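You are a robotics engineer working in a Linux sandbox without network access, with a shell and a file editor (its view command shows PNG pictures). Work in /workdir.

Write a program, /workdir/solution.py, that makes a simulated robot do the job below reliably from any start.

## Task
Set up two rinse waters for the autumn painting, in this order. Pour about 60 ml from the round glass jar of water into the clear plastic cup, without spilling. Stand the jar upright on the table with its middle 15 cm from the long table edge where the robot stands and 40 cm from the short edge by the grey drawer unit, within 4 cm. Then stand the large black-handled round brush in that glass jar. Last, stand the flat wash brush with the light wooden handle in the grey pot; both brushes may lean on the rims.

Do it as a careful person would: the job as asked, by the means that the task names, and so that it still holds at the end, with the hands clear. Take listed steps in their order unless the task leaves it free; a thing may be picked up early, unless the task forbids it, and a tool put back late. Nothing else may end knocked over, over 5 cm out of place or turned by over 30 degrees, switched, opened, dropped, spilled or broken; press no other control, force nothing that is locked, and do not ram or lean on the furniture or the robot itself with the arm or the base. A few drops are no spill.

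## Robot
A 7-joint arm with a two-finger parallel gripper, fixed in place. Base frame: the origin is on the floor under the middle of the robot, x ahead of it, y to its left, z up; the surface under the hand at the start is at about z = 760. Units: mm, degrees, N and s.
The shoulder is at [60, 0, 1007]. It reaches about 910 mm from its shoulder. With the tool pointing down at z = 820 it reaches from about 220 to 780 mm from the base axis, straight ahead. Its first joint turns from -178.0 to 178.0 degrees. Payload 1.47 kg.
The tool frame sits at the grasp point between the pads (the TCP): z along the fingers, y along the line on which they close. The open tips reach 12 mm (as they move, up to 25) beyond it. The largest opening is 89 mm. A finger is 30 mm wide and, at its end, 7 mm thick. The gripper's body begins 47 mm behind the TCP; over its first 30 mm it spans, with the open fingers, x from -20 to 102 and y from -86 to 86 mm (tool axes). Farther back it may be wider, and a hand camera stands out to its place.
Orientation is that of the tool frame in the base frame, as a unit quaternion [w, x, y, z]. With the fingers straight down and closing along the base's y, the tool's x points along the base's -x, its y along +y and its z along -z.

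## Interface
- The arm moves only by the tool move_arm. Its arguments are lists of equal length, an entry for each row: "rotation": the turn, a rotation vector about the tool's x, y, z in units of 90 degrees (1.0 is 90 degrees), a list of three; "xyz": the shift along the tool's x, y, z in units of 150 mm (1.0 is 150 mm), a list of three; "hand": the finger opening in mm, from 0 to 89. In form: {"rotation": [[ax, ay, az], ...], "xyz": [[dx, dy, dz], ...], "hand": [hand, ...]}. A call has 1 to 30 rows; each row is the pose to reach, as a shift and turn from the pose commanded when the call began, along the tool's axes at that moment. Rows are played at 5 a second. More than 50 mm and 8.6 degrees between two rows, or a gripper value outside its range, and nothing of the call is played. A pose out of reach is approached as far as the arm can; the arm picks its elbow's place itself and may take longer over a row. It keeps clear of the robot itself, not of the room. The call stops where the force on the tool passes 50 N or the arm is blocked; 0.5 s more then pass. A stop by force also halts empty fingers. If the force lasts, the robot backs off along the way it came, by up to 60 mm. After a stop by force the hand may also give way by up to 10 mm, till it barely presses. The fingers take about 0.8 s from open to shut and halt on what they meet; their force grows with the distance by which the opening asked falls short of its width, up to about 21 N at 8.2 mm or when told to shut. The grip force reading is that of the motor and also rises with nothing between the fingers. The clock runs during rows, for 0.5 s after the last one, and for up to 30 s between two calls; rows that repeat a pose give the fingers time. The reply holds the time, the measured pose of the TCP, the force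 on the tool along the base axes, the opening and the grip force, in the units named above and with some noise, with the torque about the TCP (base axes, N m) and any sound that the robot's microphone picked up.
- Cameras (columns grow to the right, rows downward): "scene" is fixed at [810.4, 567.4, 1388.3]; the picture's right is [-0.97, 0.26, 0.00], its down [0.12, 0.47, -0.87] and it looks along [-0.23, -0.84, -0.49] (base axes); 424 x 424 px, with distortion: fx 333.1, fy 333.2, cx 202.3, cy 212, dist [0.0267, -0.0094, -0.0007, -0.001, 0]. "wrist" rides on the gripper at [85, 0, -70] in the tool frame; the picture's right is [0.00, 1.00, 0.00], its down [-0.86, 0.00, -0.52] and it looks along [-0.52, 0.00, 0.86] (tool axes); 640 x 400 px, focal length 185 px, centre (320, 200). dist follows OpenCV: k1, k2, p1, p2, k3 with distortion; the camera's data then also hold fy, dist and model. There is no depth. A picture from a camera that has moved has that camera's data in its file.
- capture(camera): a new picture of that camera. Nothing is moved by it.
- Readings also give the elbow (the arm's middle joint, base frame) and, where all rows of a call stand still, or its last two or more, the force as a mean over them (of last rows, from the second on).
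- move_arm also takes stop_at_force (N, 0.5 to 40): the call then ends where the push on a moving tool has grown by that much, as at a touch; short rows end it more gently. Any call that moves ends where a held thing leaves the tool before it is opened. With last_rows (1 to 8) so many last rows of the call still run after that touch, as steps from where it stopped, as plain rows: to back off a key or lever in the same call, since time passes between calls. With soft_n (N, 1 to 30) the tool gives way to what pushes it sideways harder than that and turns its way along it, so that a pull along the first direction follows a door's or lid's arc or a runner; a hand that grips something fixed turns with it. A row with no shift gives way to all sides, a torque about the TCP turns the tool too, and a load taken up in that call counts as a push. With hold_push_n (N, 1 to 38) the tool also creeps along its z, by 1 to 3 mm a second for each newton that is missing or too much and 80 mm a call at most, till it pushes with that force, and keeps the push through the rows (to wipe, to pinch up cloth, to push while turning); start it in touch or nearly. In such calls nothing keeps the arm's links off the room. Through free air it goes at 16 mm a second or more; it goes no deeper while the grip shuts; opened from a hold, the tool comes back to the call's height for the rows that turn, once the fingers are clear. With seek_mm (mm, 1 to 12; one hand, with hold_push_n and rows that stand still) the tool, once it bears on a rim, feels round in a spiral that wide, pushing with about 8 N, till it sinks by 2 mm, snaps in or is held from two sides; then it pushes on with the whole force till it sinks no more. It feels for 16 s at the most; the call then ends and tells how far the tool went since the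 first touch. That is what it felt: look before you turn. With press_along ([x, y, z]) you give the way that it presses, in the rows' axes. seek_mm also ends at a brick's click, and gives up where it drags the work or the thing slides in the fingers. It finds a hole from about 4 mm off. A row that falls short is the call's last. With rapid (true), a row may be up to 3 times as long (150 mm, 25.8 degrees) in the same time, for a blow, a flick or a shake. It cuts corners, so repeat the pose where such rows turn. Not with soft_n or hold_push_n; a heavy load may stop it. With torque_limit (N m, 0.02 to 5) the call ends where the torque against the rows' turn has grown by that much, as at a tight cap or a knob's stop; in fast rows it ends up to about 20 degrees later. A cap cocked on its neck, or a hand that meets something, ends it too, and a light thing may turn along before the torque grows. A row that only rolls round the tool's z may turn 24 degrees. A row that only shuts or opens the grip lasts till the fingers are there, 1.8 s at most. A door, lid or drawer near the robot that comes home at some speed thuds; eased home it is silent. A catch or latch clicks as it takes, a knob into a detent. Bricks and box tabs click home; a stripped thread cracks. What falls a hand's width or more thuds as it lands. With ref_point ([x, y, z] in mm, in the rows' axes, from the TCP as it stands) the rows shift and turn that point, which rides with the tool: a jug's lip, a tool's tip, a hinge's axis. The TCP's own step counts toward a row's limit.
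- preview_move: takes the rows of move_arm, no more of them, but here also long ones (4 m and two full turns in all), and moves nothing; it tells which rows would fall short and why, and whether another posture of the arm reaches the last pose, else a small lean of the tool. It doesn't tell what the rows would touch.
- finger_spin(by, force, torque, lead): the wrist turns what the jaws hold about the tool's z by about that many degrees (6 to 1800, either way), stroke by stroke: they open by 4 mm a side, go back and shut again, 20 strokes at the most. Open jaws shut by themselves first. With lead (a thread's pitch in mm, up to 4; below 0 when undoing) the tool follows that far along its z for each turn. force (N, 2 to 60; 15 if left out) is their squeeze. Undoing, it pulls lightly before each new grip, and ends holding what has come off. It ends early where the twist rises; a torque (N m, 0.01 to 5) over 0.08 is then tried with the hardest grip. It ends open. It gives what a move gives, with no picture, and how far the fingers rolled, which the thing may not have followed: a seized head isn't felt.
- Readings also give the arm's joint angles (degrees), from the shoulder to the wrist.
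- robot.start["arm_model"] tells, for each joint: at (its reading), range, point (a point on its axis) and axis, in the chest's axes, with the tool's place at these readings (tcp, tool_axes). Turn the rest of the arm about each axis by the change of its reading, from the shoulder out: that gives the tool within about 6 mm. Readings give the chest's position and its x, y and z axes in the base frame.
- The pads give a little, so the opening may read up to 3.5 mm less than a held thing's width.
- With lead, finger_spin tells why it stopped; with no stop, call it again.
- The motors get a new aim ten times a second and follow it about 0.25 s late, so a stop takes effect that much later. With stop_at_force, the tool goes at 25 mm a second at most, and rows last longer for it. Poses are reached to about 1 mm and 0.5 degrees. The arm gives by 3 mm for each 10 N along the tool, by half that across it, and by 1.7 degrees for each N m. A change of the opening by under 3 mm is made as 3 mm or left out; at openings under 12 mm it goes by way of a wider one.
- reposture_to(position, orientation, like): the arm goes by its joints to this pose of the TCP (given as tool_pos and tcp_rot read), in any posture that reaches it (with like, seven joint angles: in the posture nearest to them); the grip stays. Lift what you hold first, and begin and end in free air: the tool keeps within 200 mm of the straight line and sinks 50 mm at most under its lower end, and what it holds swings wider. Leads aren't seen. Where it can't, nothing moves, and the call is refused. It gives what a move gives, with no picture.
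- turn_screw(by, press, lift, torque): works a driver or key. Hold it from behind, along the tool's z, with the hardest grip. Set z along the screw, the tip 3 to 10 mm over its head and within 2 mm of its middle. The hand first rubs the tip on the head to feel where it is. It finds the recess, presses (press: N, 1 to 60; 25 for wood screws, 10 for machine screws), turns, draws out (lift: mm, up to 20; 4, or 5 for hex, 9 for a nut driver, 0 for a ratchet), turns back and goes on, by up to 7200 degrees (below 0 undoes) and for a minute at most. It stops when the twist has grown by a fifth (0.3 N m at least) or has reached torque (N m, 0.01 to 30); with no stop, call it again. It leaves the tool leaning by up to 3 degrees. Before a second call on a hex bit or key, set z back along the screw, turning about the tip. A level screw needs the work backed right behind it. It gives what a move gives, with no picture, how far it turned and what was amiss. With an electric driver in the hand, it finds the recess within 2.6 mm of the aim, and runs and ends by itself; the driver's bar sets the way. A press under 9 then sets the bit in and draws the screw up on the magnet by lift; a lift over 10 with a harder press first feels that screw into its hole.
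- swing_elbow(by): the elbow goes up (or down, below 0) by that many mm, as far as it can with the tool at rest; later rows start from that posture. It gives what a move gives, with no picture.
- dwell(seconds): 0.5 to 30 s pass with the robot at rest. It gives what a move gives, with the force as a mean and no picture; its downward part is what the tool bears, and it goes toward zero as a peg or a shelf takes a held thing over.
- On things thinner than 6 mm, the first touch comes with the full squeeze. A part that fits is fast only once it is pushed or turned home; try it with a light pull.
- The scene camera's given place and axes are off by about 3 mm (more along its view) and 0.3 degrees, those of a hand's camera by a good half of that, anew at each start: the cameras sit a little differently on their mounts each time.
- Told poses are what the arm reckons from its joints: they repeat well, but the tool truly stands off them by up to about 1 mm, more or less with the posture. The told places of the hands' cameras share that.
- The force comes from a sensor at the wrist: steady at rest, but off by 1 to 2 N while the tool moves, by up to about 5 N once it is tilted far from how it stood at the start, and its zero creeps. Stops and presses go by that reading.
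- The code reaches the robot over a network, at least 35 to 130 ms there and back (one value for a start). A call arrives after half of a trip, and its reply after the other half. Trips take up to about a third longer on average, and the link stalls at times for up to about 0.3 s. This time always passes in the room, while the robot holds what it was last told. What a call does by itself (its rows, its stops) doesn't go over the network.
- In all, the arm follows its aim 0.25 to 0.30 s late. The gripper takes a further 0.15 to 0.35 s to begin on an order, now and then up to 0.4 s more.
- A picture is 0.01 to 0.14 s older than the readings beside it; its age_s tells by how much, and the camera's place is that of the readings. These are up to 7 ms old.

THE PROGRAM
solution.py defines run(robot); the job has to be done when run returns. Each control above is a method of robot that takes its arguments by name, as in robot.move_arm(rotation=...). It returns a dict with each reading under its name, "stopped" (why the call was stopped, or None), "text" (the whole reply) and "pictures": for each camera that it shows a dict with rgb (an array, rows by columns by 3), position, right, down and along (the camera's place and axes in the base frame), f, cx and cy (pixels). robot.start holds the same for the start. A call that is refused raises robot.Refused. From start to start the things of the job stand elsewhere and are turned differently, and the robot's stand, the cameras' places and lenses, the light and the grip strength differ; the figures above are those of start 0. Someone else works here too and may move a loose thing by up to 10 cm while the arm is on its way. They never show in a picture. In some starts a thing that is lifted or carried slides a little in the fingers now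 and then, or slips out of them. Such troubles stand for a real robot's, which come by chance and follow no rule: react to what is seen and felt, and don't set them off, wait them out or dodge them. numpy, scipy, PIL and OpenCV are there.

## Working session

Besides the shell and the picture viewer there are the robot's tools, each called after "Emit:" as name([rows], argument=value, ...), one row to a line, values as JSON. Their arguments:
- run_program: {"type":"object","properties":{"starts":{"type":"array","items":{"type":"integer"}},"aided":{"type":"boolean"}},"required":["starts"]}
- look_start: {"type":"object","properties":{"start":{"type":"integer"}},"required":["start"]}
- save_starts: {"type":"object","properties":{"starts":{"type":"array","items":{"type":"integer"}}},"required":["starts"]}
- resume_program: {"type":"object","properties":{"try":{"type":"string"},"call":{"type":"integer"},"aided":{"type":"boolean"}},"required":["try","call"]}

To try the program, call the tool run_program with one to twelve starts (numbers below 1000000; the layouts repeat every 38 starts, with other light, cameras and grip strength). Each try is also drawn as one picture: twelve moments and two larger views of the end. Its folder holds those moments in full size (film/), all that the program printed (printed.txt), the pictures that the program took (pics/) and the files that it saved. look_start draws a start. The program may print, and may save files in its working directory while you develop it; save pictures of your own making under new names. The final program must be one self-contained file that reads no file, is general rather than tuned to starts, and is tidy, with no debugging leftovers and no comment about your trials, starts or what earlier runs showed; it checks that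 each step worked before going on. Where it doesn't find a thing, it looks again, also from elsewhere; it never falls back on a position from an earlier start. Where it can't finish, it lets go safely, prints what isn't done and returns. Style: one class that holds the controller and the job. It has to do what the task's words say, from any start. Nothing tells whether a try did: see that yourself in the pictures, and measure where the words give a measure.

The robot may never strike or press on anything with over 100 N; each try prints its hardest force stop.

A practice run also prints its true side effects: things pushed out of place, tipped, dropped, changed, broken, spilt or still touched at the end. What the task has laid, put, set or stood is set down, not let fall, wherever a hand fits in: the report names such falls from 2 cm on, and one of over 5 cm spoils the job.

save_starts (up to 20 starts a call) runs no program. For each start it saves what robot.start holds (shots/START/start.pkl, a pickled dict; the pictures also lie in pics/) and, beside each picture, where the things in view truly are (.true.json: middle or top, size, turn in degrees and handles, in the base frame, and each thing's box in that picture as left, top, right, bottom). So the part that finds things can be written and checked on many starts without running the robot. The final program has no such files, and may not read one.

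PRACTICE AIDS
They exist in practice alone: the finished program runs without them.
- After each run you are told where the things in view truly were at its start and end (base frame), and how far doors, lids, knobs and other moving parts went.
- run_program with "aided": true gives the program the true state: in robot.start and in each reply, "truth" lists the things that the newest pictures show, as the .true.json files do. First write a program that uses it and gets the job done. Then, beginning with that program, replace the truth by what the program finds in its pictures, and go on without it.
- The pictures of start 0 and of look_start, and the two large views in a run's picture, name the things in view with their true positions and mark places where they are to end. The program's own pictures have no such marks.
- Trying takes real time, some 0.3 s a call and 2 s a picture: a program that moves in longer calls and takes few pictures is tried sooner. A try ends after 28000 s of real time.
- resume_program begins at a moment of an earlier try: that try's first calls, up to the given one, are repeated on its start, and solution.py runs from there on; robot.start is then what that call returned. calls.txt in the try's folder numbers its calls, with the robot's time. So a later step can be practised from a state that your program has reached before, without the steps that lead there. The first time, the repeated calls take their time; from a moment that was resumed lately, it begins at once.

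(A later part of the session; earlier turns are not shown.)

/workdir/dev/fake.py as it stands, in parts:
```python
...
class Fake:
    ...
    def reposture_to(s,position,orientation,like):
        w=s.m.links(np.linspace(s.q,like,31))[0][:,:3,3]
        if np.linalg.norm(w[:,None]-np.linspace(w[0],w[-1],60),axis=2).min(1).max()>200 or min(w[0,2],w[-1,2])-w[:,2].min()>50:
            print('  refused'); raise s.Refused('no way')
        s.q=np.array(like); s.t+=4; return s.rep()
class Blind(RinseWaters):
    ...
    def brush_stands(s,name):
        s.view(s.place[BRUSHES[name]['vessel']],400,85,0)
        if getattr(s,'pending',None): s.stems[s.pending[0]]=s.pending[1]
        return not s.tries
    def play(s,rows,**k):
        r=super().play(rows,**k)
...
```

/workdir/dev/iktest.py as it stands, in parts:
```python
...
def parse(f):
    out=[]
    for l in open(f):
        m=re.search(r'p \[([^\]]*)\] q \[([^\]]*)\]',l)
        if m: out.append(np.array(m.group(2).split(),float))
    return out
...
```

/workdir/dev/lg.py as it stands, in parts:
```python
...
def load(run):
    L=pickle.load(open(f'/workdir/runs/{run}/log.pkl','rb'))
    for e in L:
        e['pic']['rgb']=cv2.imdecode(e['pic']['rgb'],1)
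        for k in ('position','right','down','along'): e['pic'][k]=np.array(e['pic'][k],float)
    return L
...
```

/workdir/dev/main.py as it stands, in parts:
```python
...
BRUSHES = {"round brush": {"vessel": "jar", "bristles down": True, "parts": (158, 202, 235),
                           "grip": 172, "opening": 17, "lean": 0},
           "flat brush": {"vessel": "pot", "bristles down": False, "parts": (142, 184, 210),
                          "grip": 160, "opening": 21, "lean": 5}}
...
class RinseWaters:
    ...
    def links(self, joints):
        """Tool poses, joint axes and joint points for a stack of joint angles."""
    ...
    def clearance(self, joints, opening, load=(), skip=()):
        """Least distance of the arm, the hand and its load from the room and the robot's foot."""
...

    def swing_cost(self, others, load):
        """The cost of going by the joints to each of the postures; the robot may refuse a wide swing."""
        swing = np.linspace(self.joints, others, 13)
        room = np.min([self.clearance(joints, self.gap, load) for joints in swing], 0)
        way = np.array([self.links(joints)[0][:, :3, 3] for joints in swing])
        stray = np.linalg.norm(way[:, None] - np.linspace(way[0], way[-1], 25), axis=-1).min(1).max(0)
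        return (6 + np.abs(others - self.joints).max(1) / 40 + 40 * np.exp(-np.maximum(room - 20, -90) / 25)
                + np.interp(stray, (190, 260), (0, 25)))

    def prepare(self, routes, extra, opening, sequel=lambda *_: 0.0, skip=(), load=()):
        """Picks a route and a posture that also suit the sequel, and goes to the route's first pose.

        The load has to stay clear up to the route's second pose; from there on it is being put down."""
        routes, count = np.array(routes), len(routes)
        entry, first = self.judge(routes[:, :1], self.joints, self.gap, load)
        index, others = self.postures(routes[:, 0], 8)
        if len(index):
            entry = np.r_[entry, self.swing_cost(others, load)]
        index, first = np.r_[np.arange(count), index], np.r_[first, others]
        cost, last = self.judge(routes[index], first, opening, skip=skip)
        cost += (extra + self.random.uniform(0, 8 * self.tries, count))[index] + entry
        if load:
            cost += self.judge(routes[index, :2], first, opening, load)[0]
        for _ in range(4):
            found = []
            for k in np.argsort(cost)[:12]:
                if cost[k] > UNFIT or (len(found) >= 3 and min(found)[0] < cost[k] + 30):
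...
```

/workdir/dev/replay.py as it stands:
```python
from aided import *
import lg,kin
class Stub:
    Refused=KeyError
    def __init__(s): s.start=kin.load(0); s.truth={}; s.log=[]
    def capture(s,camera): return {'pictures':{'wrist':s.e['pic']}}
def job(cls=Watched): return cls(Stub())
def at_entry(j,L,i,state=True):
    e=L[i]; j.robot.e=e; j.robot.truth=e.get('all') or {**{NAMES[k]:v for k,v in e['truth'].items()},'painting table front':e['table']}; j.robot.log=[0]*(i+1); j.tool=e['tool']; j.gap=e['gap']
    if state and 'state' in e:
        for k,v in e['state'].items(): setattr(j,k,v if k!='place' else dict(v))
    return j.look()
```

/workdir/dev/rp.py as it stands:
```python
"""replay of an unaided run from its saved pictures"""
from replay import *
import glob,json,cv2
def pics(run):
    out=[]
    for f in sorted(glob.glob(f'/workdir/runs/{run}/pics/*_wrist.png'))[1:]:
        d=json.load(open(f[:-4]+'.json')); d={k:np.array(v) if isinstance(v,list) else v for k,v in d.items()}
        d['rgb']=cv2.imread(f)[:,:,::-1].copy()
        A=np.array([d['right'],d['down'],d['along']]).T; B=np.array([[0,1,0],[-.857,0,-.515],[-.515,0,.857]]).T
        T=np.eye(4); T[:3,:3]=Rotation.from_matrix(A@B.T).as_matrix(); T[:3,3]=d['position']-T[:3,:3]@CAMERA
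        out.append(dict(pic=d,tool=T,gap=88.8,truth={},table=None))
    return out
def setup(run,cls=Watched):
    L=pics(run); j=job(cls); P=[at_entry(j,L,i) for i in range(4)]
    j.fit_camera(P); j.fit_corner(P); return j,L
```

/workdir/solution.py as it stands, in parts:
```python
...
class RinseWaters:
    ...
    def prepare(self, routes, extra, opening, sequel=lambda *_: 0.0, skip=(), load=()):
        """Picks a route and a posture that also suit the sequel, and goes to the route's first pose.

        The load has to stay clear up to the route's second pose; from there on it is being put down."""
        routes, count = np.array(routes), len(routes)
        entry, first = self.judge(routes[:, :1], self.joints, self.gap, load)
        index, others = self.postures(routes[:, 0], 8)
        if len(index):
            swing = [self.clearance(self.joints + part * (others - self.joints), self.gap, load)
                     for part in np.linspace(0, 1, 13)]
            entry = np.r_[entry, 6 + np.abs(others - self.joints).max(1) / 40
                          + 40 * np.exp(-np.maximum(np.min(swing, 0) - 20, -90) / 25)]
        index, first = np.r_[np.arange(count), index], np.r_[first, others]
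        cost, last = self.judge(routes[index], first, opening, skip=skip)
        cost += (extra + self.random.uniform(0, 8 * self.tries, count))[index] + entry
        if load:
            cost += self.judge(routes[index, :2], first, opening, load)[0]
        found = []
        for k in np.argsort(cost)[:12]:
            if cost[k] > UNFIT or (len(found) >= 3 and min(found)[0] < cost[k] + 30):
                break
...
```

```bash
cd /workdir/dev; cat > t47.py <<'EOF'
from replay import *
import glob,pickle
j=job(RinseWaters); R=[]
for f in sorted(glob.glob('/workdir/runs/*/calls.pkl')):
    C=pickle.load(open(f,'rb')); prev=None
    for n,tag,r,*_ in C:
        if prev is not None and 'take_posture' in str(tag):
            q0,q1=np.array(prev['joint angles']),np.array(r['joint angles'])
            w=j.links(np.linspace(q0,q1,31))[0][:,:3,3]
            R.append((np.linalg.norm(w[:,None]-np.linspace(w[0],w[-1],60),axis=2).min(1).max(),min(w[0,2],w[-1,2])-w[:,2].min(),np.abs(q1-q0).max(),r['t']-prev['t']))
        prev=r
R=np.array(R); np.set_printoptions(precision=0,suppress=True)
print(len(R),np.percentile(R,[0,25,50,75,90,100],axis=0)); print(R[(R[:,0]>200)|(R[:,1]>50)])
EOF
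python3 t47.py; cat /tmp/fa.txt /tmp/fb.txt | awk '/^start/{s=$2} /refused/{c[s]++} END{for(k in c) printf "%s:%s ",k,c[k]}'
```

```text
182 [[  6.   0.  33.   2.]
 [ 40.   0.  78.   3.]
 [ 89.   0. 117.   4.]
 [141.   4. 156.   6.]
 [258.  53. 209.  20.]
 [481. 161. 274.  33.]]
[[163. 141. 104.   4.]
 [481.   0. 273.   7.]
 [249.   0. 138.   4.]
 [232.   0. 129.   4.]
 [ 60.  55.  81.   3.]
 [161. 139. 104.   4.]
 [263.   0. 160.   5.]
 [356.   2. 266.   7.]
 [230.   0. 143.   4.]
 [280.   0. 141.   5.]
 [103.  71. 119.   5.]
 [106.  87. 111.   4.]
 [160. 139. 104.   4.]
 [261.   0. 142.   8.]
 [356.   2. 266.   7.]
 [ 96.  91. 159.   5.]
 [117.  90.  98.   4.]
 [111. 100. 140.   5.]
 [270.  48. 144.   6.]
 [310.   0. 146.   4.]
 [231.   0. 185.   5.]
 [290.   0. 168.   4.]
 [213.   0. 158.   4.]
 [264.   0. 239.   6.]
 [251.   0. 146.   4.]
 [258.   0. 137.   5.]
 [217.   0. 142.   6.]
 [210.   0. 157.   5.]
 [118. 116. 116.   4.]
 [220.   0. 166.   6.]
 [ 97.  72.  68.   2.]
 [347.   0. 218.   8.]
 [120.  93. 100.   4.]
 [ 58.  50.  83.  32.]
 [333.  46. 200.   6.]
 [258.   0. 146.   4.]
 [ 69.  53.  58.   2.]
 [262.   0. 159.   5.]
 [124.  85. 163.  13.]
 [285.   0. 144.   4.]
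 [356.   2. 267.   7.]
 [124.  82. 140.   5.]
 [342. 161. 168.   6.]
 [348.   0. 242.   9.]
 [ 76.  66. 274.   6.]
 [104.  92.  94.   3.]
 [309.   4. 164.   5.]
 [203.   0. 156.  12.]
 [129. 115. 120.   4.]]
1:12 2:3 5:2 6:2 7:115 10:12 11:1 12:33 14:1 15:1 16:3 18:3 19:50 20:2 21:1 22:3 23:1 24:29 25:3 28:3 30:4 31:2 34:5 35:6 36:17 
```

```bash
cd /workdir/dev; cmp main_046.py ../solution.py && echo "solution = 046 version"; python3 - <<'EOF'
s=open('main.py').read()
a=s.index('    def swing_cost(self'); b=s.index('    def prepare(self, routes, extra,')
s=s[:a]+s[b:]
old='''            entry = np.r_[entry, self.swing_cost(others, load)]
'''
assert s.count(old)==1
s=s.replace(old,'''            swing = [self.clearance(self.joints + part * (others - self.joints), self.gap, load)
                     for part in np.linspace(0, 1, 13)]
            entry = np.r_[entry, 6 + np.abs(others - self.joints).max(1) / 40
                          + 40 * np.exp(-np.maximum(np.min(swing, 0) - 20, -90) / 25)]
''')
open('main.py','w').write(s)
s=open('fake.py').read()
old=s[s.index("        w=s.m.links(np.linspace(s.q,like,31))"):s.index("            print('  refused')")]
s=s.replace(old,"        if s.rng.uniform()<float(os.environ.get('REFUSE',0)):\n")
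s=s.replace("        return not s.tries\n","        return getattr(s,'pending',(None,))[0]==BRUSHES[name]['vessel'] or BRUSHES[name]['vessel'] in s.stems\n")
open('fake.py','w').write(s)
EOF
diff main_046.py main.py; grep -n "def prepare" -A36 main.py; export OMP_NUM_THREADS=1; (REFUSE=0.6 python3 fake.py 13 7 24 > /tmp/r1.txt 2>&1 &); REFUSE=0.6 timeout 500 python3 fake.py 1 10 12 > /tmp/r2.txt 2>&1; sleep 20; cat /tmp/r1.txt /tmp/r2.txt | uniq -c | grep -E "start|refused|Setback|FAILED|Done|Not done|tight" | tr -s ' ' | tr '\n' ';'
```

```text
solution = 046 version
580,586c580,587
<         found = []
<         for k in np.argsort(cost)[:12]:
<             if cost[k] > UNFIT or (len(found) >= 3 and min(found)[0] < cost[k] + 30):
<                 break
<             found.append((cost[k] + sequel(index[k], last[k]), k))
<         for total, k in sorted(found):
<             if total < UNFIT:
---
>         for _ in range(4):
>             found = []
>             for k in np.argsort(cost)[:12]:
>                 if cost[k] > UNFIT or (len(found) >= 3 and min(found)[0] < cost[k] + 30):
>                     break
>                 found.append((cost[k] + sequel(index[k], last[k]), k))
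>                 cost[k] = np.inf
>             for k in [k for total, k in sorted(found) if total < UNFIT]:
594c595
<                     continue
---
>                     cost[count:] += 3
563:    def prepare(self, routes, extra, opening, sequel=lambda *_: 0.0, skip=(), load=()):
564-        """Picks a route and a posture that also suit the sequel, and goes to the route's first pose.
565-
566-        The load has to stay clear up to the route's second pose; from there on it is being put down."""
567-        routes, count = np.array(routes), len(routes)
568-        entry, first = self.judge(routes[:, :1], self.joints, self.gap, load)
569-        index, others = self.postures(routes[:, 0], 8)
570-        if len(index):
571-            swing = [self.clearance(self.joints + part * (others - self.joints), self.gap, load)
572-                     for part in np.linspace(0, 1, 13)]
573-            entry = np.r_[entry, 6 + np.abs(others - self.joints).max(1) / 40
574-                          + 40 * np.exp(-np.maximum(np.min(swing, 0) - 20, -90) / 25)]
575-        index, first = np.r_[np.arange(count), index], np.r_[first, others]
576-        cost, last = self.judge(routes[index], first, opening, skip=skip)
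577-        cost += (extra + self.random.uniform(0, 8 * self.tries, count))[index] + entry
578-        if load:
579-            cost += self.judge(routes[index, :2], first, opening, load)[0]
580-        for _ in range(4):
581-            found = []
582-            for k in np.argsort(cost)[:12]:
583-                if cost[k] > UNFIT or (len(found) >= 3 and min(found)[0] < cost[k] + 30):
584-                    break
585-                found.append((cost[k] + sequel(index[k], last[k]), k))
586-                cost[k] = np.inf
587-            for k in [k for total, k in sorted(found) if total < UNFIT]:
588-                try:
589-                    if k < count:
590-                        self.move(routes[k, 0])
591-                    else:
592-                        self.take_posture(routes[index[k], 0], first[k])
593-                    return index[k]
594-                except self.robot.Refused:
595-                    cost[count:] += 3
596-        raise RuntimeError("no clear way was found")
597-
598-    # ---------------------------------------------------------------- looking
599-
 1 start 13; 3 refused; 1 refused; 3 refused; 3 refused; 1 Done, with about 60 ml in the cup.; 1 start 7; 1 refused; 1 Setback: the arm took another posture than planned; 1 Setback: no clear way was found for the jar; 1 refused; 5 refused; 1 refused; 1 Done, with about 60 ml in the cup.; 1 start 24; 7 refused; 2 refused; 1 Done, with about 60 ml in the cup.; 1 start 1; 2 refused; 1 refused; 2 refused; 1 Done, with about 60 ml in the cup.; 1 start 10; 1 refused; 4 refused; 1 Done, with about 60 ml in the cup.; 1 start 12; 6 refused; 2 refused; 2 refused; 1 Done, with about 60 ml in the cup.;
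```

```bash
cd /workdir && cp dev/main.py solution.py && cmp dev/main.py solution.py && wc -l solution.py && python -c "import ast;ast.parse(open('solution.py').read())" && diff dev/main_046.py dev/main.py
```

```text
1375 solution.py
580,586c580,587
<         found = []
<         for k in np.argsort(cost)[:12]:
<             if cost[k] > UNFIT or (len(found) >= 3 and min(found)[0] < cost[k] + 30):
<                 break
<             found.append((cost[k] + sequel(index[k], last[k]), k))
<         for total, k in sorted(found):
<             if total < UNFIT:
---
>         for _ in range(4):
>             found = []
>             for k in np.argsort(cost)[:12]:
>                 if cost[k] > UNFIT or (len(found) >= 3 and min(found)[0] < cost[k] + 30):
>                     break
>                 found.append((cost[k] + sequel(index[k], last[k]), k))
>                 cost[k] = np.inf
>             for k in [k for total, k in sorted(found) if total < UNFIT]:
594c595
<                     continue
---
>                     cost[count:] += 3
```

Emit:
run_program(starts=[308216,893921,135017,424908,736531,890190,641972,479809,375383,630121,593576,587207])

```text
start 308216: the program ran to its end; ended at 240 s after 119 calls; force stops 0; side effects: none; picture: runs/048_start308216/film.png
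truly, at the start (base frame, mm): glass water jar middle [830.0, -231.0, 808.0], turned -166.0 degrees; clear plastic cup middle [335.0, 77.0, 808.0], turned 20.0 degrees; painting table front top [325.0, 180.0, 760.0], turned -90.0 degrees; large round brush middle [517.0, 25.0, 766.0], turned 82.0 degrees; flat wash brush middle [605.0, -594.0, 766.0], turned 90.0 degrees; grey brush pot middle [238.0, -497.0, 820.0], turned -78.0 degrees; rigger brush middle [490.0, -550.0, 763.0], turned 88.0 degrees; colour swatch panel middle [520.0, -340.0, 762.0], turned -93.0 degrees; fine round brush middle [535.0, -550.0, 763.0], turned 93.0 degrees
truly, at the end (base frame, mm): glass water jar middle [340.0, -309.0, 808.0], turned 70.0 degrees; clear plastic cup middle [335.0, 77.0, 808.0], turned 20.0 degrees; painting table front top [325.0, 180.0, 760.0], turned -90.0 degrees; large round brush middle [312.0, -324.0, 866.0], turned 29.0 degrees; flat wash brush middle [223.0, -511.0, 854.0], turned -135.0 degrees; grey brush pot middle [238.0, -497.0, 820.0], turned -78.0 degrees; colour swatch panel middle [520.0, -340.0, 762.0], turned -93.0 degrees
truly, parts that move: easel frame turns from 33 (shut) to 60 (open) degrees: 33.2 at the start, 33.2 to 33.2 on the way, 33.2 at the end; easel prop turns from 0 (shut) to -30 (open) degrees: 0.2 at the start, 0.2 to 0.2 on the way, 0.2 at the end; easel top clamp slides from 0 (shut) to 85 (open) mm: -0 at the start, -0 to -0 on the way, -0 at the end; water spray bottle trigger turns from 0 (shut) to 20 (open) degrees: -0 at the start, -0 to -0 on the way, -0 at the end; dial turns from 0 (shut) to 355 (open) degrees: 0 at the start, 0 to 0 on the way, 0 at the end
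Setback: the round brush is not where it was
Done, with about 61 ml in the cup.

start 893921: the program ran to its end; ended at 189 s after 107 calls; force stops 0; side effects: none; picture: runs/048_start893921/film.png
truly, at the start (base frame, mm): glass water jar middle [944.0, -21.0, 808.0], turned -166.0 degrees; clear plastic cup middle [351.0, -147.0, 808.0], turned 122.0 degrees; painting table front top [325.0, 80.0, 760.0], turned -90.0 degrees; large round brush middle [517.0, -75.0, 766.0], turned 82.0 degrees; flat wash brush middle [580.0, -650.0, 766.0], turned 86.0 degrees; grey brush pot middle [325.0, -689.0, 820.0], turned -67.0 degrees; autumn painting middle [648.0, 197.0, 898.0], turned -90.0 degrees; easel frame middle [654.0, 184.0, 887.0], turned to 33.2 degrees (shut 33.0, open 60.0); grey drawing board middle [678.0, 251.0, 908.0], turned -90.0 degrees; easel top clamp middle [806.0, 182.0, 1006.0], slid to -0.0 (shut 0.0, open 85.0); table easel middle [680.0, 175.0, 784.0], turned -90.0 degrees
truly, at the end (base frame, mm): glass water jar middle [340.0, -408.0, 808.0], turned -176.0 degrees; clear plastic cup middle [351.0, -147.0, 808.0], turned 122.0 degrees; painting table front top [325.0, 80.0, 760.0], turned -90.0 degrees; large round brush middle [319.0, -431.0, 865.0], turned 47.0 degrees; flat wash brush middle [344.0, -694.0, 854.0], turned -16.0 degrees; grey brush pot middle [325.0, -689.0, 820.0], turned -67.0 degrees; colour swatch panel middle [520.0, -440.0, 762.0], turned -93.0 degrees
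truly, parts that move: easel frame turns from 33 (shut) to 60 (open) degrees: 33.2 at the start, 33.2 to 33.2 on the way, 33.2 at the end; easel top clamp slides from 0 (shut) to 85 (open) mm: -0 at the start, -0 to -0 on the way, -0 at the end; easel prop turns from 0 (shut) to -30 (open) degrees: 0.2 at the start, 0.2 to 0.2 on the way, 0.2 at the end; water spray bottle trigger turns from 0 (shut) to 20 (open) degrees: -0 at the start, -0 to -0 on the way, -0 at the end; dial turns from 0 (shut) to 355 (open) degrees: 0 at the start, 0 to 0 on the way, 0 at the end
Done, with about 57 ml in the cup.

start 135017: the program ran to its end; ended at 230 s after 112 calls; force stops 0; side effects: none; picture: runs/048_start135017/film.png
truly, at the start (base frame, mm): glass water jar middle [757.0, -146.0, 808.0], turned 5.0 degrees; clear plastic cup middle [297.0, 130.0, 808.0], turned 9.0 degrees; large round brush middle [517.0, 75.0, 766.0], turned 82.0 degrees; flat wash brush middle [580.0, -500.0, 766.0], turned 86.0 degrees; grey brush pot middle [237.0, -423.0, 820.0], turned 3.0 degrees; colour swatch panel middle [520.0, -290.0, 762.0], turned -93.0 degrees
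truly, at the end (base frame, mm): glass water jar middle [339.0, -261.0, 808.0], turned 44.0 degrees; clear plastic cup middle [297.0, 130.0, 808.0], turned 9.0 degrees; painting table front top [325.0, 230.0, 760.0], turned -90.0 degrees; large round brush middle [312.0, -276.0, 866.0], turned 30.0 degrees; flat wash brush middle [219.0, -432.0, 854.0], turned -150.0 degrees; grey brush pot middle [237.0, -423.0, 820.0], turned 3.0 degrees; colour swatch panel middle [520.0, -290.0, 762.0], turned -93.0 degrees
truly, parts that move: easel frame turns from 33 (shut) to 60 (open) degrees: 33.2 at the start, 33.2 to 33.2 on the way, 33.2 at the end; easel top clamp slides from 0 (shut) to 85 (open) mm: -0 at the start, -0 to -0 on the way, -0 at the end; water spray bottle trigger turns from 0 (shut) to 20 (open) degrees: -0 at the start, -0 to -0 on the way, -0 at the end; easel prop turns from 0 (shut) to -30 (open) degrees: 0.2 at the start, 0.2 to 0.2 on the way, 0.2 at the end; dial turns from 0 (shut) to 355 (open) degrees: 0 at the start, 0 to 0 on the way, 0 at the end
Done, with about 62 ml in the cup.

start 424908: the program ran to its end; ended at 235 s after 111 calls; force stops 0; side effects: none; picture: runs/048_start424908/film.png
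truly, at the start (base frame, mm): glass water jar middle [958.0, -54.0, 808.0], turned -94.0 degrees; clear plastic cup middle [284.0, -84.0, 808.0], turned 61.0 degrees; painting table front top [325.0, 280.0, 760.0], turned -90.0 degrees; large round brush middle [517.0, 125.0, 766.0], turned 82.0 degrees; flat wash brush middle [580.0, -450.0, 766.0], turned 86.0 degrees; grey brush pot middle [346.0, -462.0, 820.0], turned -27.0 degrees; autumn painting middle [648.0, 397.0, 898.0], turned -90.0 degrees; easel frame middle [654.0, 384.0, 887.0], turned to 33.2 degrees (shut 33.0, open 60.0)
truly, at the end (base frame, mm): glass water jar middle [341.0, -211.0, 808.0], turned 115.0 degrees; clear plastic cup middle [284.0, -84.0, 808.0], turned 61.0 degrees; painting table front top [325.0, 280.0, 760.0], turned -90.0 degrees; large round brush middle [318.0, -232.0, 866.0], turned 45.0 degrees; flat wash brush middle [332.0, -478.0, 854.0], turned -133.0 degrees; grey brush pot middle [345.0, -463.0, 820.0], turned -27.0 degrees; colour swatch panel middle [520.0, -240.0, 762.0], turned -93.0 degrees; rigger brush middle [490.0, -450.0, 763.0], turned 88.0 degrees; fine round brush middle [535.0, -450.0, 763.0], turned 93.0 degrees
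truly, parts that move: easel frame turns from 33 (shut) to 60 (open) degrees: 33.2 at the start, 33.2 to 33.2 on the way, 33.2 at the end; water spray bottle trigger turns from 0 (shut) to 20 (open) degrees: -0 at the start, -0 to -0 on the way, -0 at the end; dial turns from 0 (shut) to 355 (open) degrees: 0 at the start, 0 to 0 on the way, 0 at the end; easel top clamp slides from 0 (shut) to 85 (open) mm: -0 at the start, -0 to -0 on the way, -0 at the end; easel prop turns from 0 (shut) to -30 (open) degrees: 0.2 at the start, 0.2 to 0.2 on the way, 0.2 at the end
Done, with about 63 ml in the cup.

start 736531: the program ran to its end; ended at 232 s after 121 calls; force stops 0; side effects: none; picture: runs/048_start736531/film.png
truly, at the start (base frame, mm): glass water jar middle [716.0, -281.0, 808.0], turned 79.0 degrees; clear plastic cup middle [242.0, -175.0, 808.0], turned 65.0 degrees; painting table front top [325.0, 130.0, 760.0], turned -90.0 degrees; large round brush middle [517.0, -25.0, 766.0], turned 82.0 degrees; flat wash brush middle [580.0, -600.0, 766.0], turned 86.0 degrees; grey brush pot middle [325.0, -563.0, 820.0], turned -121.0 degrees
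truly, at the end (base frame, mm): glass water jar middle [339.0, -358.0, 808.0], turned -2.0 degrees; clear plastic cup middle [242.0, -175.0, 808.0], turned 65.0 degrees; painting table front top [325.0, 130.0, 760.0], turned -90.0 degrees; large round brush middle [317.0, -381.0, 865.0], turned 46.0 degrees; flat wash brush middle [346.0, -561.0, 854.0], turned 14.0 degrees; grey brush pot middle [325.0, -563.0, 820.0], turned -121.0 degrees; colour swatch panel middle [520.0, -390.0, 762.0], turned -93.0 degrees
truly, parts that move: water spray bottle trigger turns from 0 (shut) to 20 (open) degrees: -0 at the start, -0 to -0 on the way, -0 at the end; easel frame turns from 33 (shut) to 60 (open) degrees: 33.2 at the start, 33.2 to 33.2 on the way, 33.2 at the end; dial turns from 0 (shut) to 355 (open) degrees: 0 at the start, 0 to 0 on the way, 0 at the end
Done, with about 56 ml in the cup.

start 890190: the program ran to its end; ended at 231 s after 110 calls; force stops 0; side effects: none; picture: runs/048_start890190/film.png
truly, at the start (base frame, mm): glass water jar middle [764.0, -199.0, 808.0], turned 20.0 degrees; clear plastic cup middle [474.0, 86.0, 808.0], turned 140.0 degrees; painting table front top [375.0, 180.0, 760.0], turned -90.0 degrees; large round brush middle [567.0, 25.0, 766.0], turned 82.0 degrees; flat wash brush middle [648.0, -551.0, 766.0], turned 104.0 degrees; grey brush pot middle [306.0, -446.0, 820.0], turned -104.0 degrees
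truly, at the end (base frame, mm): glass water jar middle [390.0, -310.0, 808.0], turned -102.0 degrees; clear plastic cup middle [474.0, 86.0, 808.0], turned 140.0 degrees; painting table front top [375.0, 180.0, 760.0], turned -90.0 degrees; large round brush middle [369.0, -334.0, 865.0], turned 47.0 degrees; flat wash brush middle [325.0, -438.0, 854.0], turned 29.0 degrees; grey brush pot middle [306.0, -446.0, 820.0], turned -104.0 degrees; colour swatch panel middle [570.0, -340.0, 762.0], turned -93.0 degrees
truly, parts that move: water spray bottle trigger turns from 0 (shut) to 20 (open) degrees: -0 at the start, -0 to -0 on the way, -0 at the end; easel frame turns from 33 (shut) to 60 (open) degrees: 33.2 at the start, 33.2 to 33.2 on the way, 33.2 at the end; easel top clamp slides from 0 (shut) to 85 (open) mm: -0 at the start, -0 to -0 on the way, -0 at the end; dial turns from 0 (shut) to 355 (open) degrees: 0 at the start, 0 to 0 on the way, 0 at the end
Done, with about 59 ml in the cup.

start 641972: the program ran to its end; ended at 220 s after 117 calls; force stops 0; side effects: none; picture: runs/048_start641972/film.png
truly, at the start (base frame, mm): glass water jar middle [943.0, 16.0, 808.0], turned 151.0 degrees; clear plastic cup middle [377.0, -277.0, 808.0], turned -123.0 degrees; painting table front top [325.0, 80.0, 760.0], turned -90.0 degrees; large round brush middle [517.0, -75.0, 766.0], turned 82.0 degrees; flat wash brush middle [580.0, -650.0, 766.0], turned 86.0 degrees; grey brush pot middle [328.0, -712.0, 820.0], turned 7.0 degrees
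truly, at the end (base frame, mm): glass water jar middle [339.0, -407.0, 808.0], turned 156.0 degrees; clear plastic cup middle [377.0, -277.0, 808.0], turned -123.0 degrees; painting table front top [325.0, 80.0, 760.0], turned -90.0 degrees; large round brush middle [318.0, -430.0, 866.0], turned 47.0 degrees; flat wash brush middle [348.0, -711.0, 854.0], turned 1.0 degrees; grey brush pot middle [328.0, -712.0, 820.0], turned 7.0 degrees; colour swatch panel middle [520.0, -440.0, 762.0], turned -93.0 degrees
truly, parts that move: easel top clamp slides from 0 (shut) to 85 (open) mm: -0 at the start, -0 to -0 on the way, -0 at the end; easel prop turns from 0 (shut) to -30 (open) degrees: 0.2 at the start, 0.2 to 0.2 on the way, 0.2 at the end; easel frame turns from 33 (shut) to 60 (open) degrees: 33.2 at the start, 33.2 to 33.2 on the way, 33.2 at the end; water spray bottle trigger turns from 0 (shut) to 20 (open) degrees: -0 at the start, -0 to -0 on the way, -0 at the end; dial turns from 0 (shut) to 355 (open) degrees: 0 at the start, 0 to 0 on the way, 0 at the end
Setback: the flat brush is not where it was
Done, with about 59 ml in the cup.

start 479809: the program ran to its end; ended at 209 s after 110 calls; force stops 0; side effects: none; picture: runs/048_start479809/film.png
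truly, at the start (base frame, mm): glass water jar middle [746.0, -211.0, 808.0], turned -21.0 degrees; clear plastic cup middle [392.0, -125.0, 808.0], turned -127.0 degrees; painting table front top [325.0, 180.0, 760.0], turned -90.0 degrees; large round brush middle [517.0, 25.0, 766.0], turned 82.0 degrees; flat wash brush middle [580.0, -550.0, 766.0], turned 86.0 degrees; grey brush pot middle [333.0, -539.0, 820.0], turned 106.0 degrees
truly, at the end (base frame, mm): glass water jar middle [341.0, -309.0, 808.0], turned -8.0 degrees; clear plastic cup middle [392.0, -125.0, 808.0], turned -127.0 degrees; painting table front top [325.0, 180.0, 760.0], turned -90.0 degrees; large round brush middle [313.0, -324.0, 866.0], turned 28.0 degrees; flat wash brush middle [353.0, -536.0, 854.0], turned 15.0 degrees; grey brush pot middle [333.0, -539.0, 820.0], turned 106.0 degrees; colour swatch panel middle [520.0, -340.0, 762.0], turned -93.0 degrees
truly, parts that move: water spray bottle trigger turns from 0 (shut) to 20 (open) degrees: -0 at the start, -0 to -0 on the way, -0 at the end; easel frame turns from 33 (shut) to 60 (open) degrees: 33.2 at the start, 33.2 to 33.2 on the way, 33.2 at the end; easel top clamp slides from 0 (shut) to 85 (open) mm: -0 at the start, -0 to -0 on the way, -0 at the end; dial turns from 0 (shut) to 355 (open) degrees: 0 at the start, 0 to 0 on the way, 0 at the end
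Done, with about 59 ml in the cup.

start 375383: the program ran to its end; ended at 302 s after 147 calls; force stops 0; side effects: none; picture: runs/048_start375383/film.png
truly, at the start (base frame, mm): glass water jar middle [750.0, -14.0, 808.0], turned 14.0 degrees; clear plastic cup middle [277.0, 79.0, 808.0], turned -95.0 degrees; painting table front top [325.0, 380.0, 760.0], turned -90.0 degrees; large round brush middle [517.0, 225.0, 766.0], turned 82.0 degrees; flat wash brush middle [603.0, -409.0, 766.0], turned -102.0 degrees; grey brush pot middle [286.0, -311.0, 820.0], turned -149.0 degrees; rigger brush middle [490.0, -350.0, 763.0], turned 88.0 degrees; fine round brush middle [535.0, -350.0, 763.0], turned 93.0 degrees; water spray bottle trigger middle [710.0, -401.0, 940.0], turned to -0.0 degrees (shut 0.0, open 20.0)
truly, at the end (base frame, mm): glass water jar middle [345.0, -107.0, 808.0], turned -114.0 degrees; clear plastic cup middle [277.0, 79.0, 808.0], turned -95.0 degrees; painting table front top [325.0, 380.0, 760.0], turned -90.0 degrees; large round brush middle [321.0, -128.0, 866.0], turned 44.0 degrees; flat wash brush middle [266.0, -314.0, 854.0], turned -164.0 degrees; grey brush pot middle [286.0, -311.0, 820.0], turned -149.0 degrees; colour swatch panel middle [520.0, -140.0, 762.0], turned -93.0 degrees
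truly, parts that move: water spray bottle trigger turns from 0 (shut) to 20 (open) degrees: -0 at the start, -0 to -0 on the way, -0 at the end; easel frame turns from 33 (shut) to 60 (open) degrees: 33.2 at the start, 33.2 to 33.2 on the way, 33.2 at the end; easel prop turns from 0 (shut) to -30 (open) degrees: 0.2 at the start, 0.2 to 0.2 on the way, 0.2 at the end; dial turns from 0 (shut) to 355 (open) degrees: 0 at the start, 0 to 0 on the way, 0 at the end
Setback: the jar slid too far in the fingers
Done, with about 58 ml in the cup.

start 630121: the program ran to its end; ended at 231 s after 107 calls; force stops 0; side effects: none; picture: runs/048_start630121/film.png
truly, at the start (base frame, mm): glass water jar middle [903.0, -209.0, 808.0], turned 34.0 degrees; clear plastic cup middle [356.0, 127.0, 808.0], turned -164.0 degrees; painting table front top [325.0, 180.0, 760.0], turned -90.0 degrees; large round brush middle [517.0, 25.0, 766.0], turned 82.0 degrees; flat wash brush middle [580.0, -550.0, 766.0], turned 86.0 degrees; grey brush pot middle [338.0, -617.0, 820.0], turned 163.0 degrees; colour swatch panel middle [520.0, -340.0, 762.0], turned -93.0 degrees
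truly, at the end (base frame, mm): glass water jar middle [339.0, -309.0, 808.0], turned 98.0 degrees; clear plastic cup middle [356.0, 127.0, 808.0], turned -164.0 degrees; painting table front top [325.0, 180.0, 760.0], turned -90.0 degrees; large round brush middle [317.0, -331.0, 865.0], turned 45.0 degrees; flat wash brush middle [357.0, -623.0, 854.0], turned -14.0 degrees; grey brush pot middle [338.0, -617.0, 820.0], turned 163.0 degrees; colour swatch panel middle [520.0, -340.0, 762.0], turned -93.0 degrees
truly, parts that move: water spray bottle trigger turns from 0 (shut) to 20 (open) degrees: -0 at the start, -0 to -0 on the way, -0 at the end; easel frame turns from 33 (shut) to 60 (open) degrees: 33.2 at the start, 33.2 to 33.2 on the way, 33.2 at the end; easel top clamp slides from 0 (shut) to 85 (open) mm: -0 at the start, -0 to -0 on the way, -0 at the end; dial turns from 0 (shut) to 355 (open) degrees: 0 at the start, 0 to 0 on the way, 0 at the end
Done, with about 60 ml in the cup.

start 593576: the program ran to its end; ended at 290 s after 151 calls; force stops 0; side effects: none; picture: runs/048_start593576/film.png
truly, at the start (base frame, mm): glass water jar middle [930.0, 24.0, 808.0], turned 40.0 degrees; clear plastic cup middle [354.0, 230.0, 808.0], turned 61.0 degrees; painting table front top [325.0, 380.0, 760.0], turned -90.0 degrees; large round brush middle [517.0, 225.0, 766.0], turned 82.0 degrees; flat wash brush middle [599.0, -374.0, 766.0], turned -78.0 degrees; grey brush pot middle [253.0, -310.0, 820.0], turned 122.0 degrees; colour swatch panel middle [520.0, -140.0, 762.0], turned -93.0 degrees
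truly, at the end (base frame, mm): glass water jar middle [342.0, -111.0, 808.0], turned 146.0 degrees; clear plastic cup middle [354.0, 230.0, 808.0], turned 61.0 degrees; painting table front top [325.0, 380.0, 760.0], turned -90.0 degrees; large round brush middle [320.0, -133.0, 865.0], turned 45.0 degrees; flat wash brush middle [234.0, -317.0, 854.0], turned -165.0 degrees; grey brush pot middle [253.0, -310.0, 820.0], turned 122.0 degrees; colour swatch panel middle [520.0, -140.0, 762.0], turned -93.0 degrees
truly, parts that move: water spray bottle trigger turns from 0 (shut) to 20 (open) degrees: -0 at the start, -0 to -0 on the way, -0 at the end; easel frame turns from 33 (shut) to 60 (open) degrees: 33.2 at the start, 33.2 to 33.2 on the way, 33.2 at the end; easel top clamp slides from 0 (shut) to 85 (open) mm: -0 at the start, -0 to -0 on the way, -0 at the end; dial turns from 0 (shut) to 355 (open) degrees: 0 at the start, 0 to 0 on the way, 0 at the end
Setback: the flat brush left the fingers
Setback: the flat brush left the fingers
Done, with about 58 ml in the cup.

start 587207: the program ran to its end; ended at 411 s after 175 calls; force stops 0; side effects: none; picture: runs/048_start587207/film.png
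truly, at the start (base frame, mm): glass water jar middle [815.0, -125.0, 808.0], turned -46.0 degrees; clear plastic cup middle [230.0, 144.0, 808.0], turned 74.0 degrees; painting table front top [325.0, 280.0, 760.0], turned -90.0 degrees; large round brush middle [517.0, 125.0, 766.0], turned 82.0 degrees; flat wash brush middle [580.0, -450.0, 766.0], turned 86.0 degrees; grey brush pot middle [353.0, -340.0, 820.0], turned -4.0 degrees; rigger brush middle [490.0, -450.0, 763.0], turned 88.0 degrees; fine round brush middle [535.0, -450.0, 763.0], turned 93.0 degrees; water spray bottle trigger middle [710.0, -501.0, 940.0], turned to -0.0 degrees (shut 0.0, open 20.0); colour swatch panel middle [520.0, -240.0, 762.0], turned -93.0 degrees
truly, at the end (base frame, mm): glass water jar middle [344.0, -208.0, 808.0], turned -19.0 degrees; clear plastic cup middle [230.0, 144.0, 808.0], turned 74.0 degrees; painting table front top [325.0, 280.0, 760.0], turned -90.0 degrees; large round brush middle [317.0, -224.0, 865.0], turned 30.0 degrees; flat wash brush middle [368.0, -327.0, 854.0], turned 46.0 degrees; grey brush pot middle [353.0, -340.0, 820.0], turned -4.0 degrees; colour swatch panel middle [520.0, -240.0, 762.0], turned -93.0 degrees; rigger brush middle [490.0, -450.0, 763.0], turned 88.0 degrees; fine round brush middle [535.0, -450.0, 763.0], turned 93.0 degrees
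truly, parts that move: water spray bottle trigger turns from 0 (shut) to 20 (open) degrees: -0 at the start, -0 to -0 on the way, -0 at the end; dial turns from 0 (shut) to 355 (open) degrees: 0 at the start, 0 to 0 on the way, 0 at the end; easel frame turns from 33 (shut) to 60 (open) degrees: 33.2 at the start, 33.2 to 33.2 on the way, 33.2 at the end; easel top clamp slides from 0 (shut) to 85 (open) mm: -0 at the start, -0 to -0 on the way, -0 at the end; easel prop turns from 0 (shut) to -30 (open) degrees: 0.2 at the start, 0.2 to 0.2 on the way, 0.2 at the end
Setback: the jar slid too far in the fingers
Setback: the arm took another posture than planned
Done, with about 59 ml in the cup.
```

```bash
cd /workdir/dev && cat t34.py; ls /workdir/runs/048_start593576 /workdir/runs/048_start593576/film; cat /workdir/runs/048_start593576/printed.txt
```

```text
from rp import *
import os,sys
R=sys.argv[1]; cups=eval(sys.argv[2]); ims=[]; ends=[]
for n,c in cups.items():
    run=f'{R}_start{n}'
    j,L=setup(run,RinseWaters); out=[]; last=0
    for i in range(8,min(len(L),40)):
        e=L[i]; p=e['pic']
        if np.linalg.norm(p['position'][:2]-c)<50 and p['position'][2]<1120:
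            e['gap']=85; p=at_entry(j,L,i); j.place['cup']=np.array(c,float); s=j.find_vessel(p,'cup',j.place['cup'],10)
            if s is None: continue
            j.place['cup']=s; w=j.water_in_cup(p); out.append((i,None if w is None else round(float(w))))
            if w and w>53 and not last: last=i
    print(run,out,flush=True); best=None
    for e in L[last+1:]:
        p=e['pic']; px=project(p,at(c,TABLE)); d=np.linalg.norm(p['position']-at(c,TABLE))
        if 40<px[0]<600 and 30<px[1]<215 and p['position'][2]>980 and e['tool'][2,2]<-.7 and (best is None or d<best[0]): best=d,p
    g=grid(np.arange(150,-150,-1.),np.arange(150,-150,-1.)); p=best[1] if best else L[last]['pic']
    im=sample(p['rgb'],project(p,at(g+c,TABLE))).reshape(300,300,3)[:,:,::-1].copy()
    cv2.putText(im,str(n),(5,15),0,.5,(0,0,255),1); ims.append(im)
    im=cv2.imread(sorted(glob.glob(f'/workdir/runs/{run}/film/*.png'))[-1]); im=cv2.resize(im,(400,400)) if im.shape[0]==im.shape[1] else cv2.resize(im[:, :im.shape[0]],(400,400))
    cv2.putText(im,str(n),(5,15),0,.5,(0,0,255),1); ends.append(im)
for f,I in (('m',ims),('m2',ends)):
    while len(I)%4: I.append(0*I[0])
    cv2.imwrite(f'/workdir/{f}.png',np.vstack([np.hstack(I[k:k+4]) for k in range(0,len(I),4)]))
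/workdir/runs/048_start593576:
calls.txt
film
film.png
pics
printed.txt
solution.py

/workdir/runs/048_start593576/film:
00_0s.png
01_21s.png
02_59s.png
03_78s.png
04_102s.png
05_117s.png
06_142s.png
07_161s.png
08_192s.png
09_229s.png
10_257s.png
11_290s.png
Setback: the flat brush left the fingers
Setback: the flat brush left the fingers
Done, with about 58 ml in the cup.
```

View /workdir/runs/048_start593576/film.png

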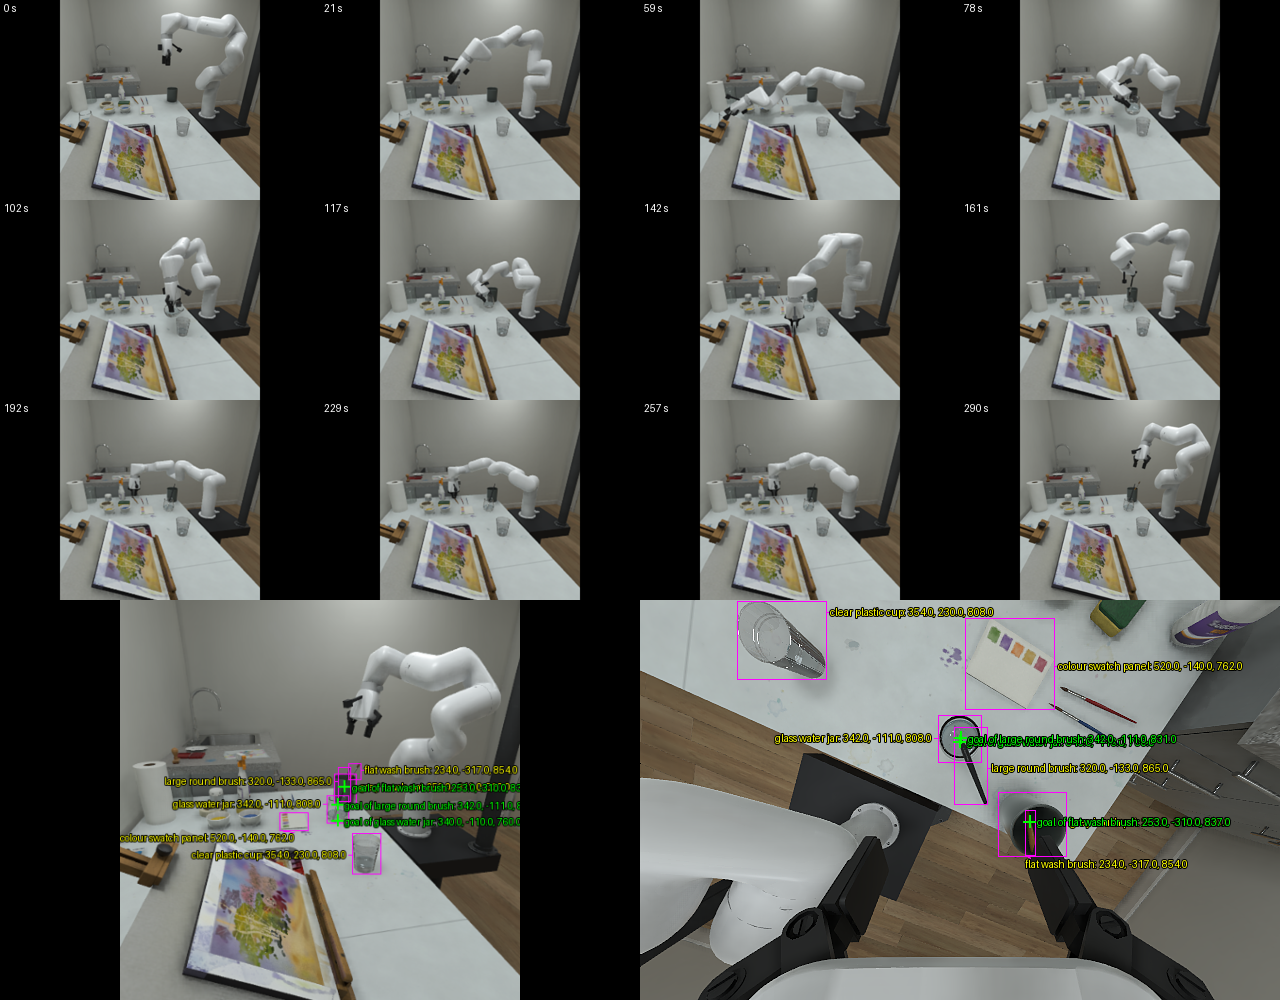

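```bash
cd /workdir/dev && timeout 550 python t34.py 048 "{308216:(335,77),893921:(351,-147),135017:(297,130),424908:(284,-84),736531:(242,-175),890190:(474,86),641972:(377,-277),479809:(392,-125),375383:(277,79),630121:(356,127),593576:(354,230),587207:(230,144)}" 2>&1 | tail -20
```

```text
048_start308216 [(10, None), (11, None), (12, 43), (13, 61)]
048_start893921 [(10, None), (11, None), (12, 43), (13, 59)]
048_start135017 [(10, None), (11, None), (12, 43), (13, 63)]
048_start424908 [(10, 0), (11, 0), (12, 38), (13, 63)]
048_start736531 [(10, 0), (11, None), (12, 33), (15, 37), (17, 43), (18, 57)]
048_start890190 [(10, None), (11, None), (12, 43), (13, 60)]
048_start641972 [(10, None), (11, None), (12, 41), (13, 58)]
048_start479809 [(10, None), (11, None), (12, 42), (13, 60)]
048_start375383 [(20, None), (21, None), (22, 45), (23, 60)]
048_start630121 [(10, None), (11, None), (12, 43), (13, 61)]
048_start593576 [(11, None), (12, None), (13, 41), (14, 58)]
048_start587207 [(26, None), (27, None), (28, 47), (29, 59)]
```

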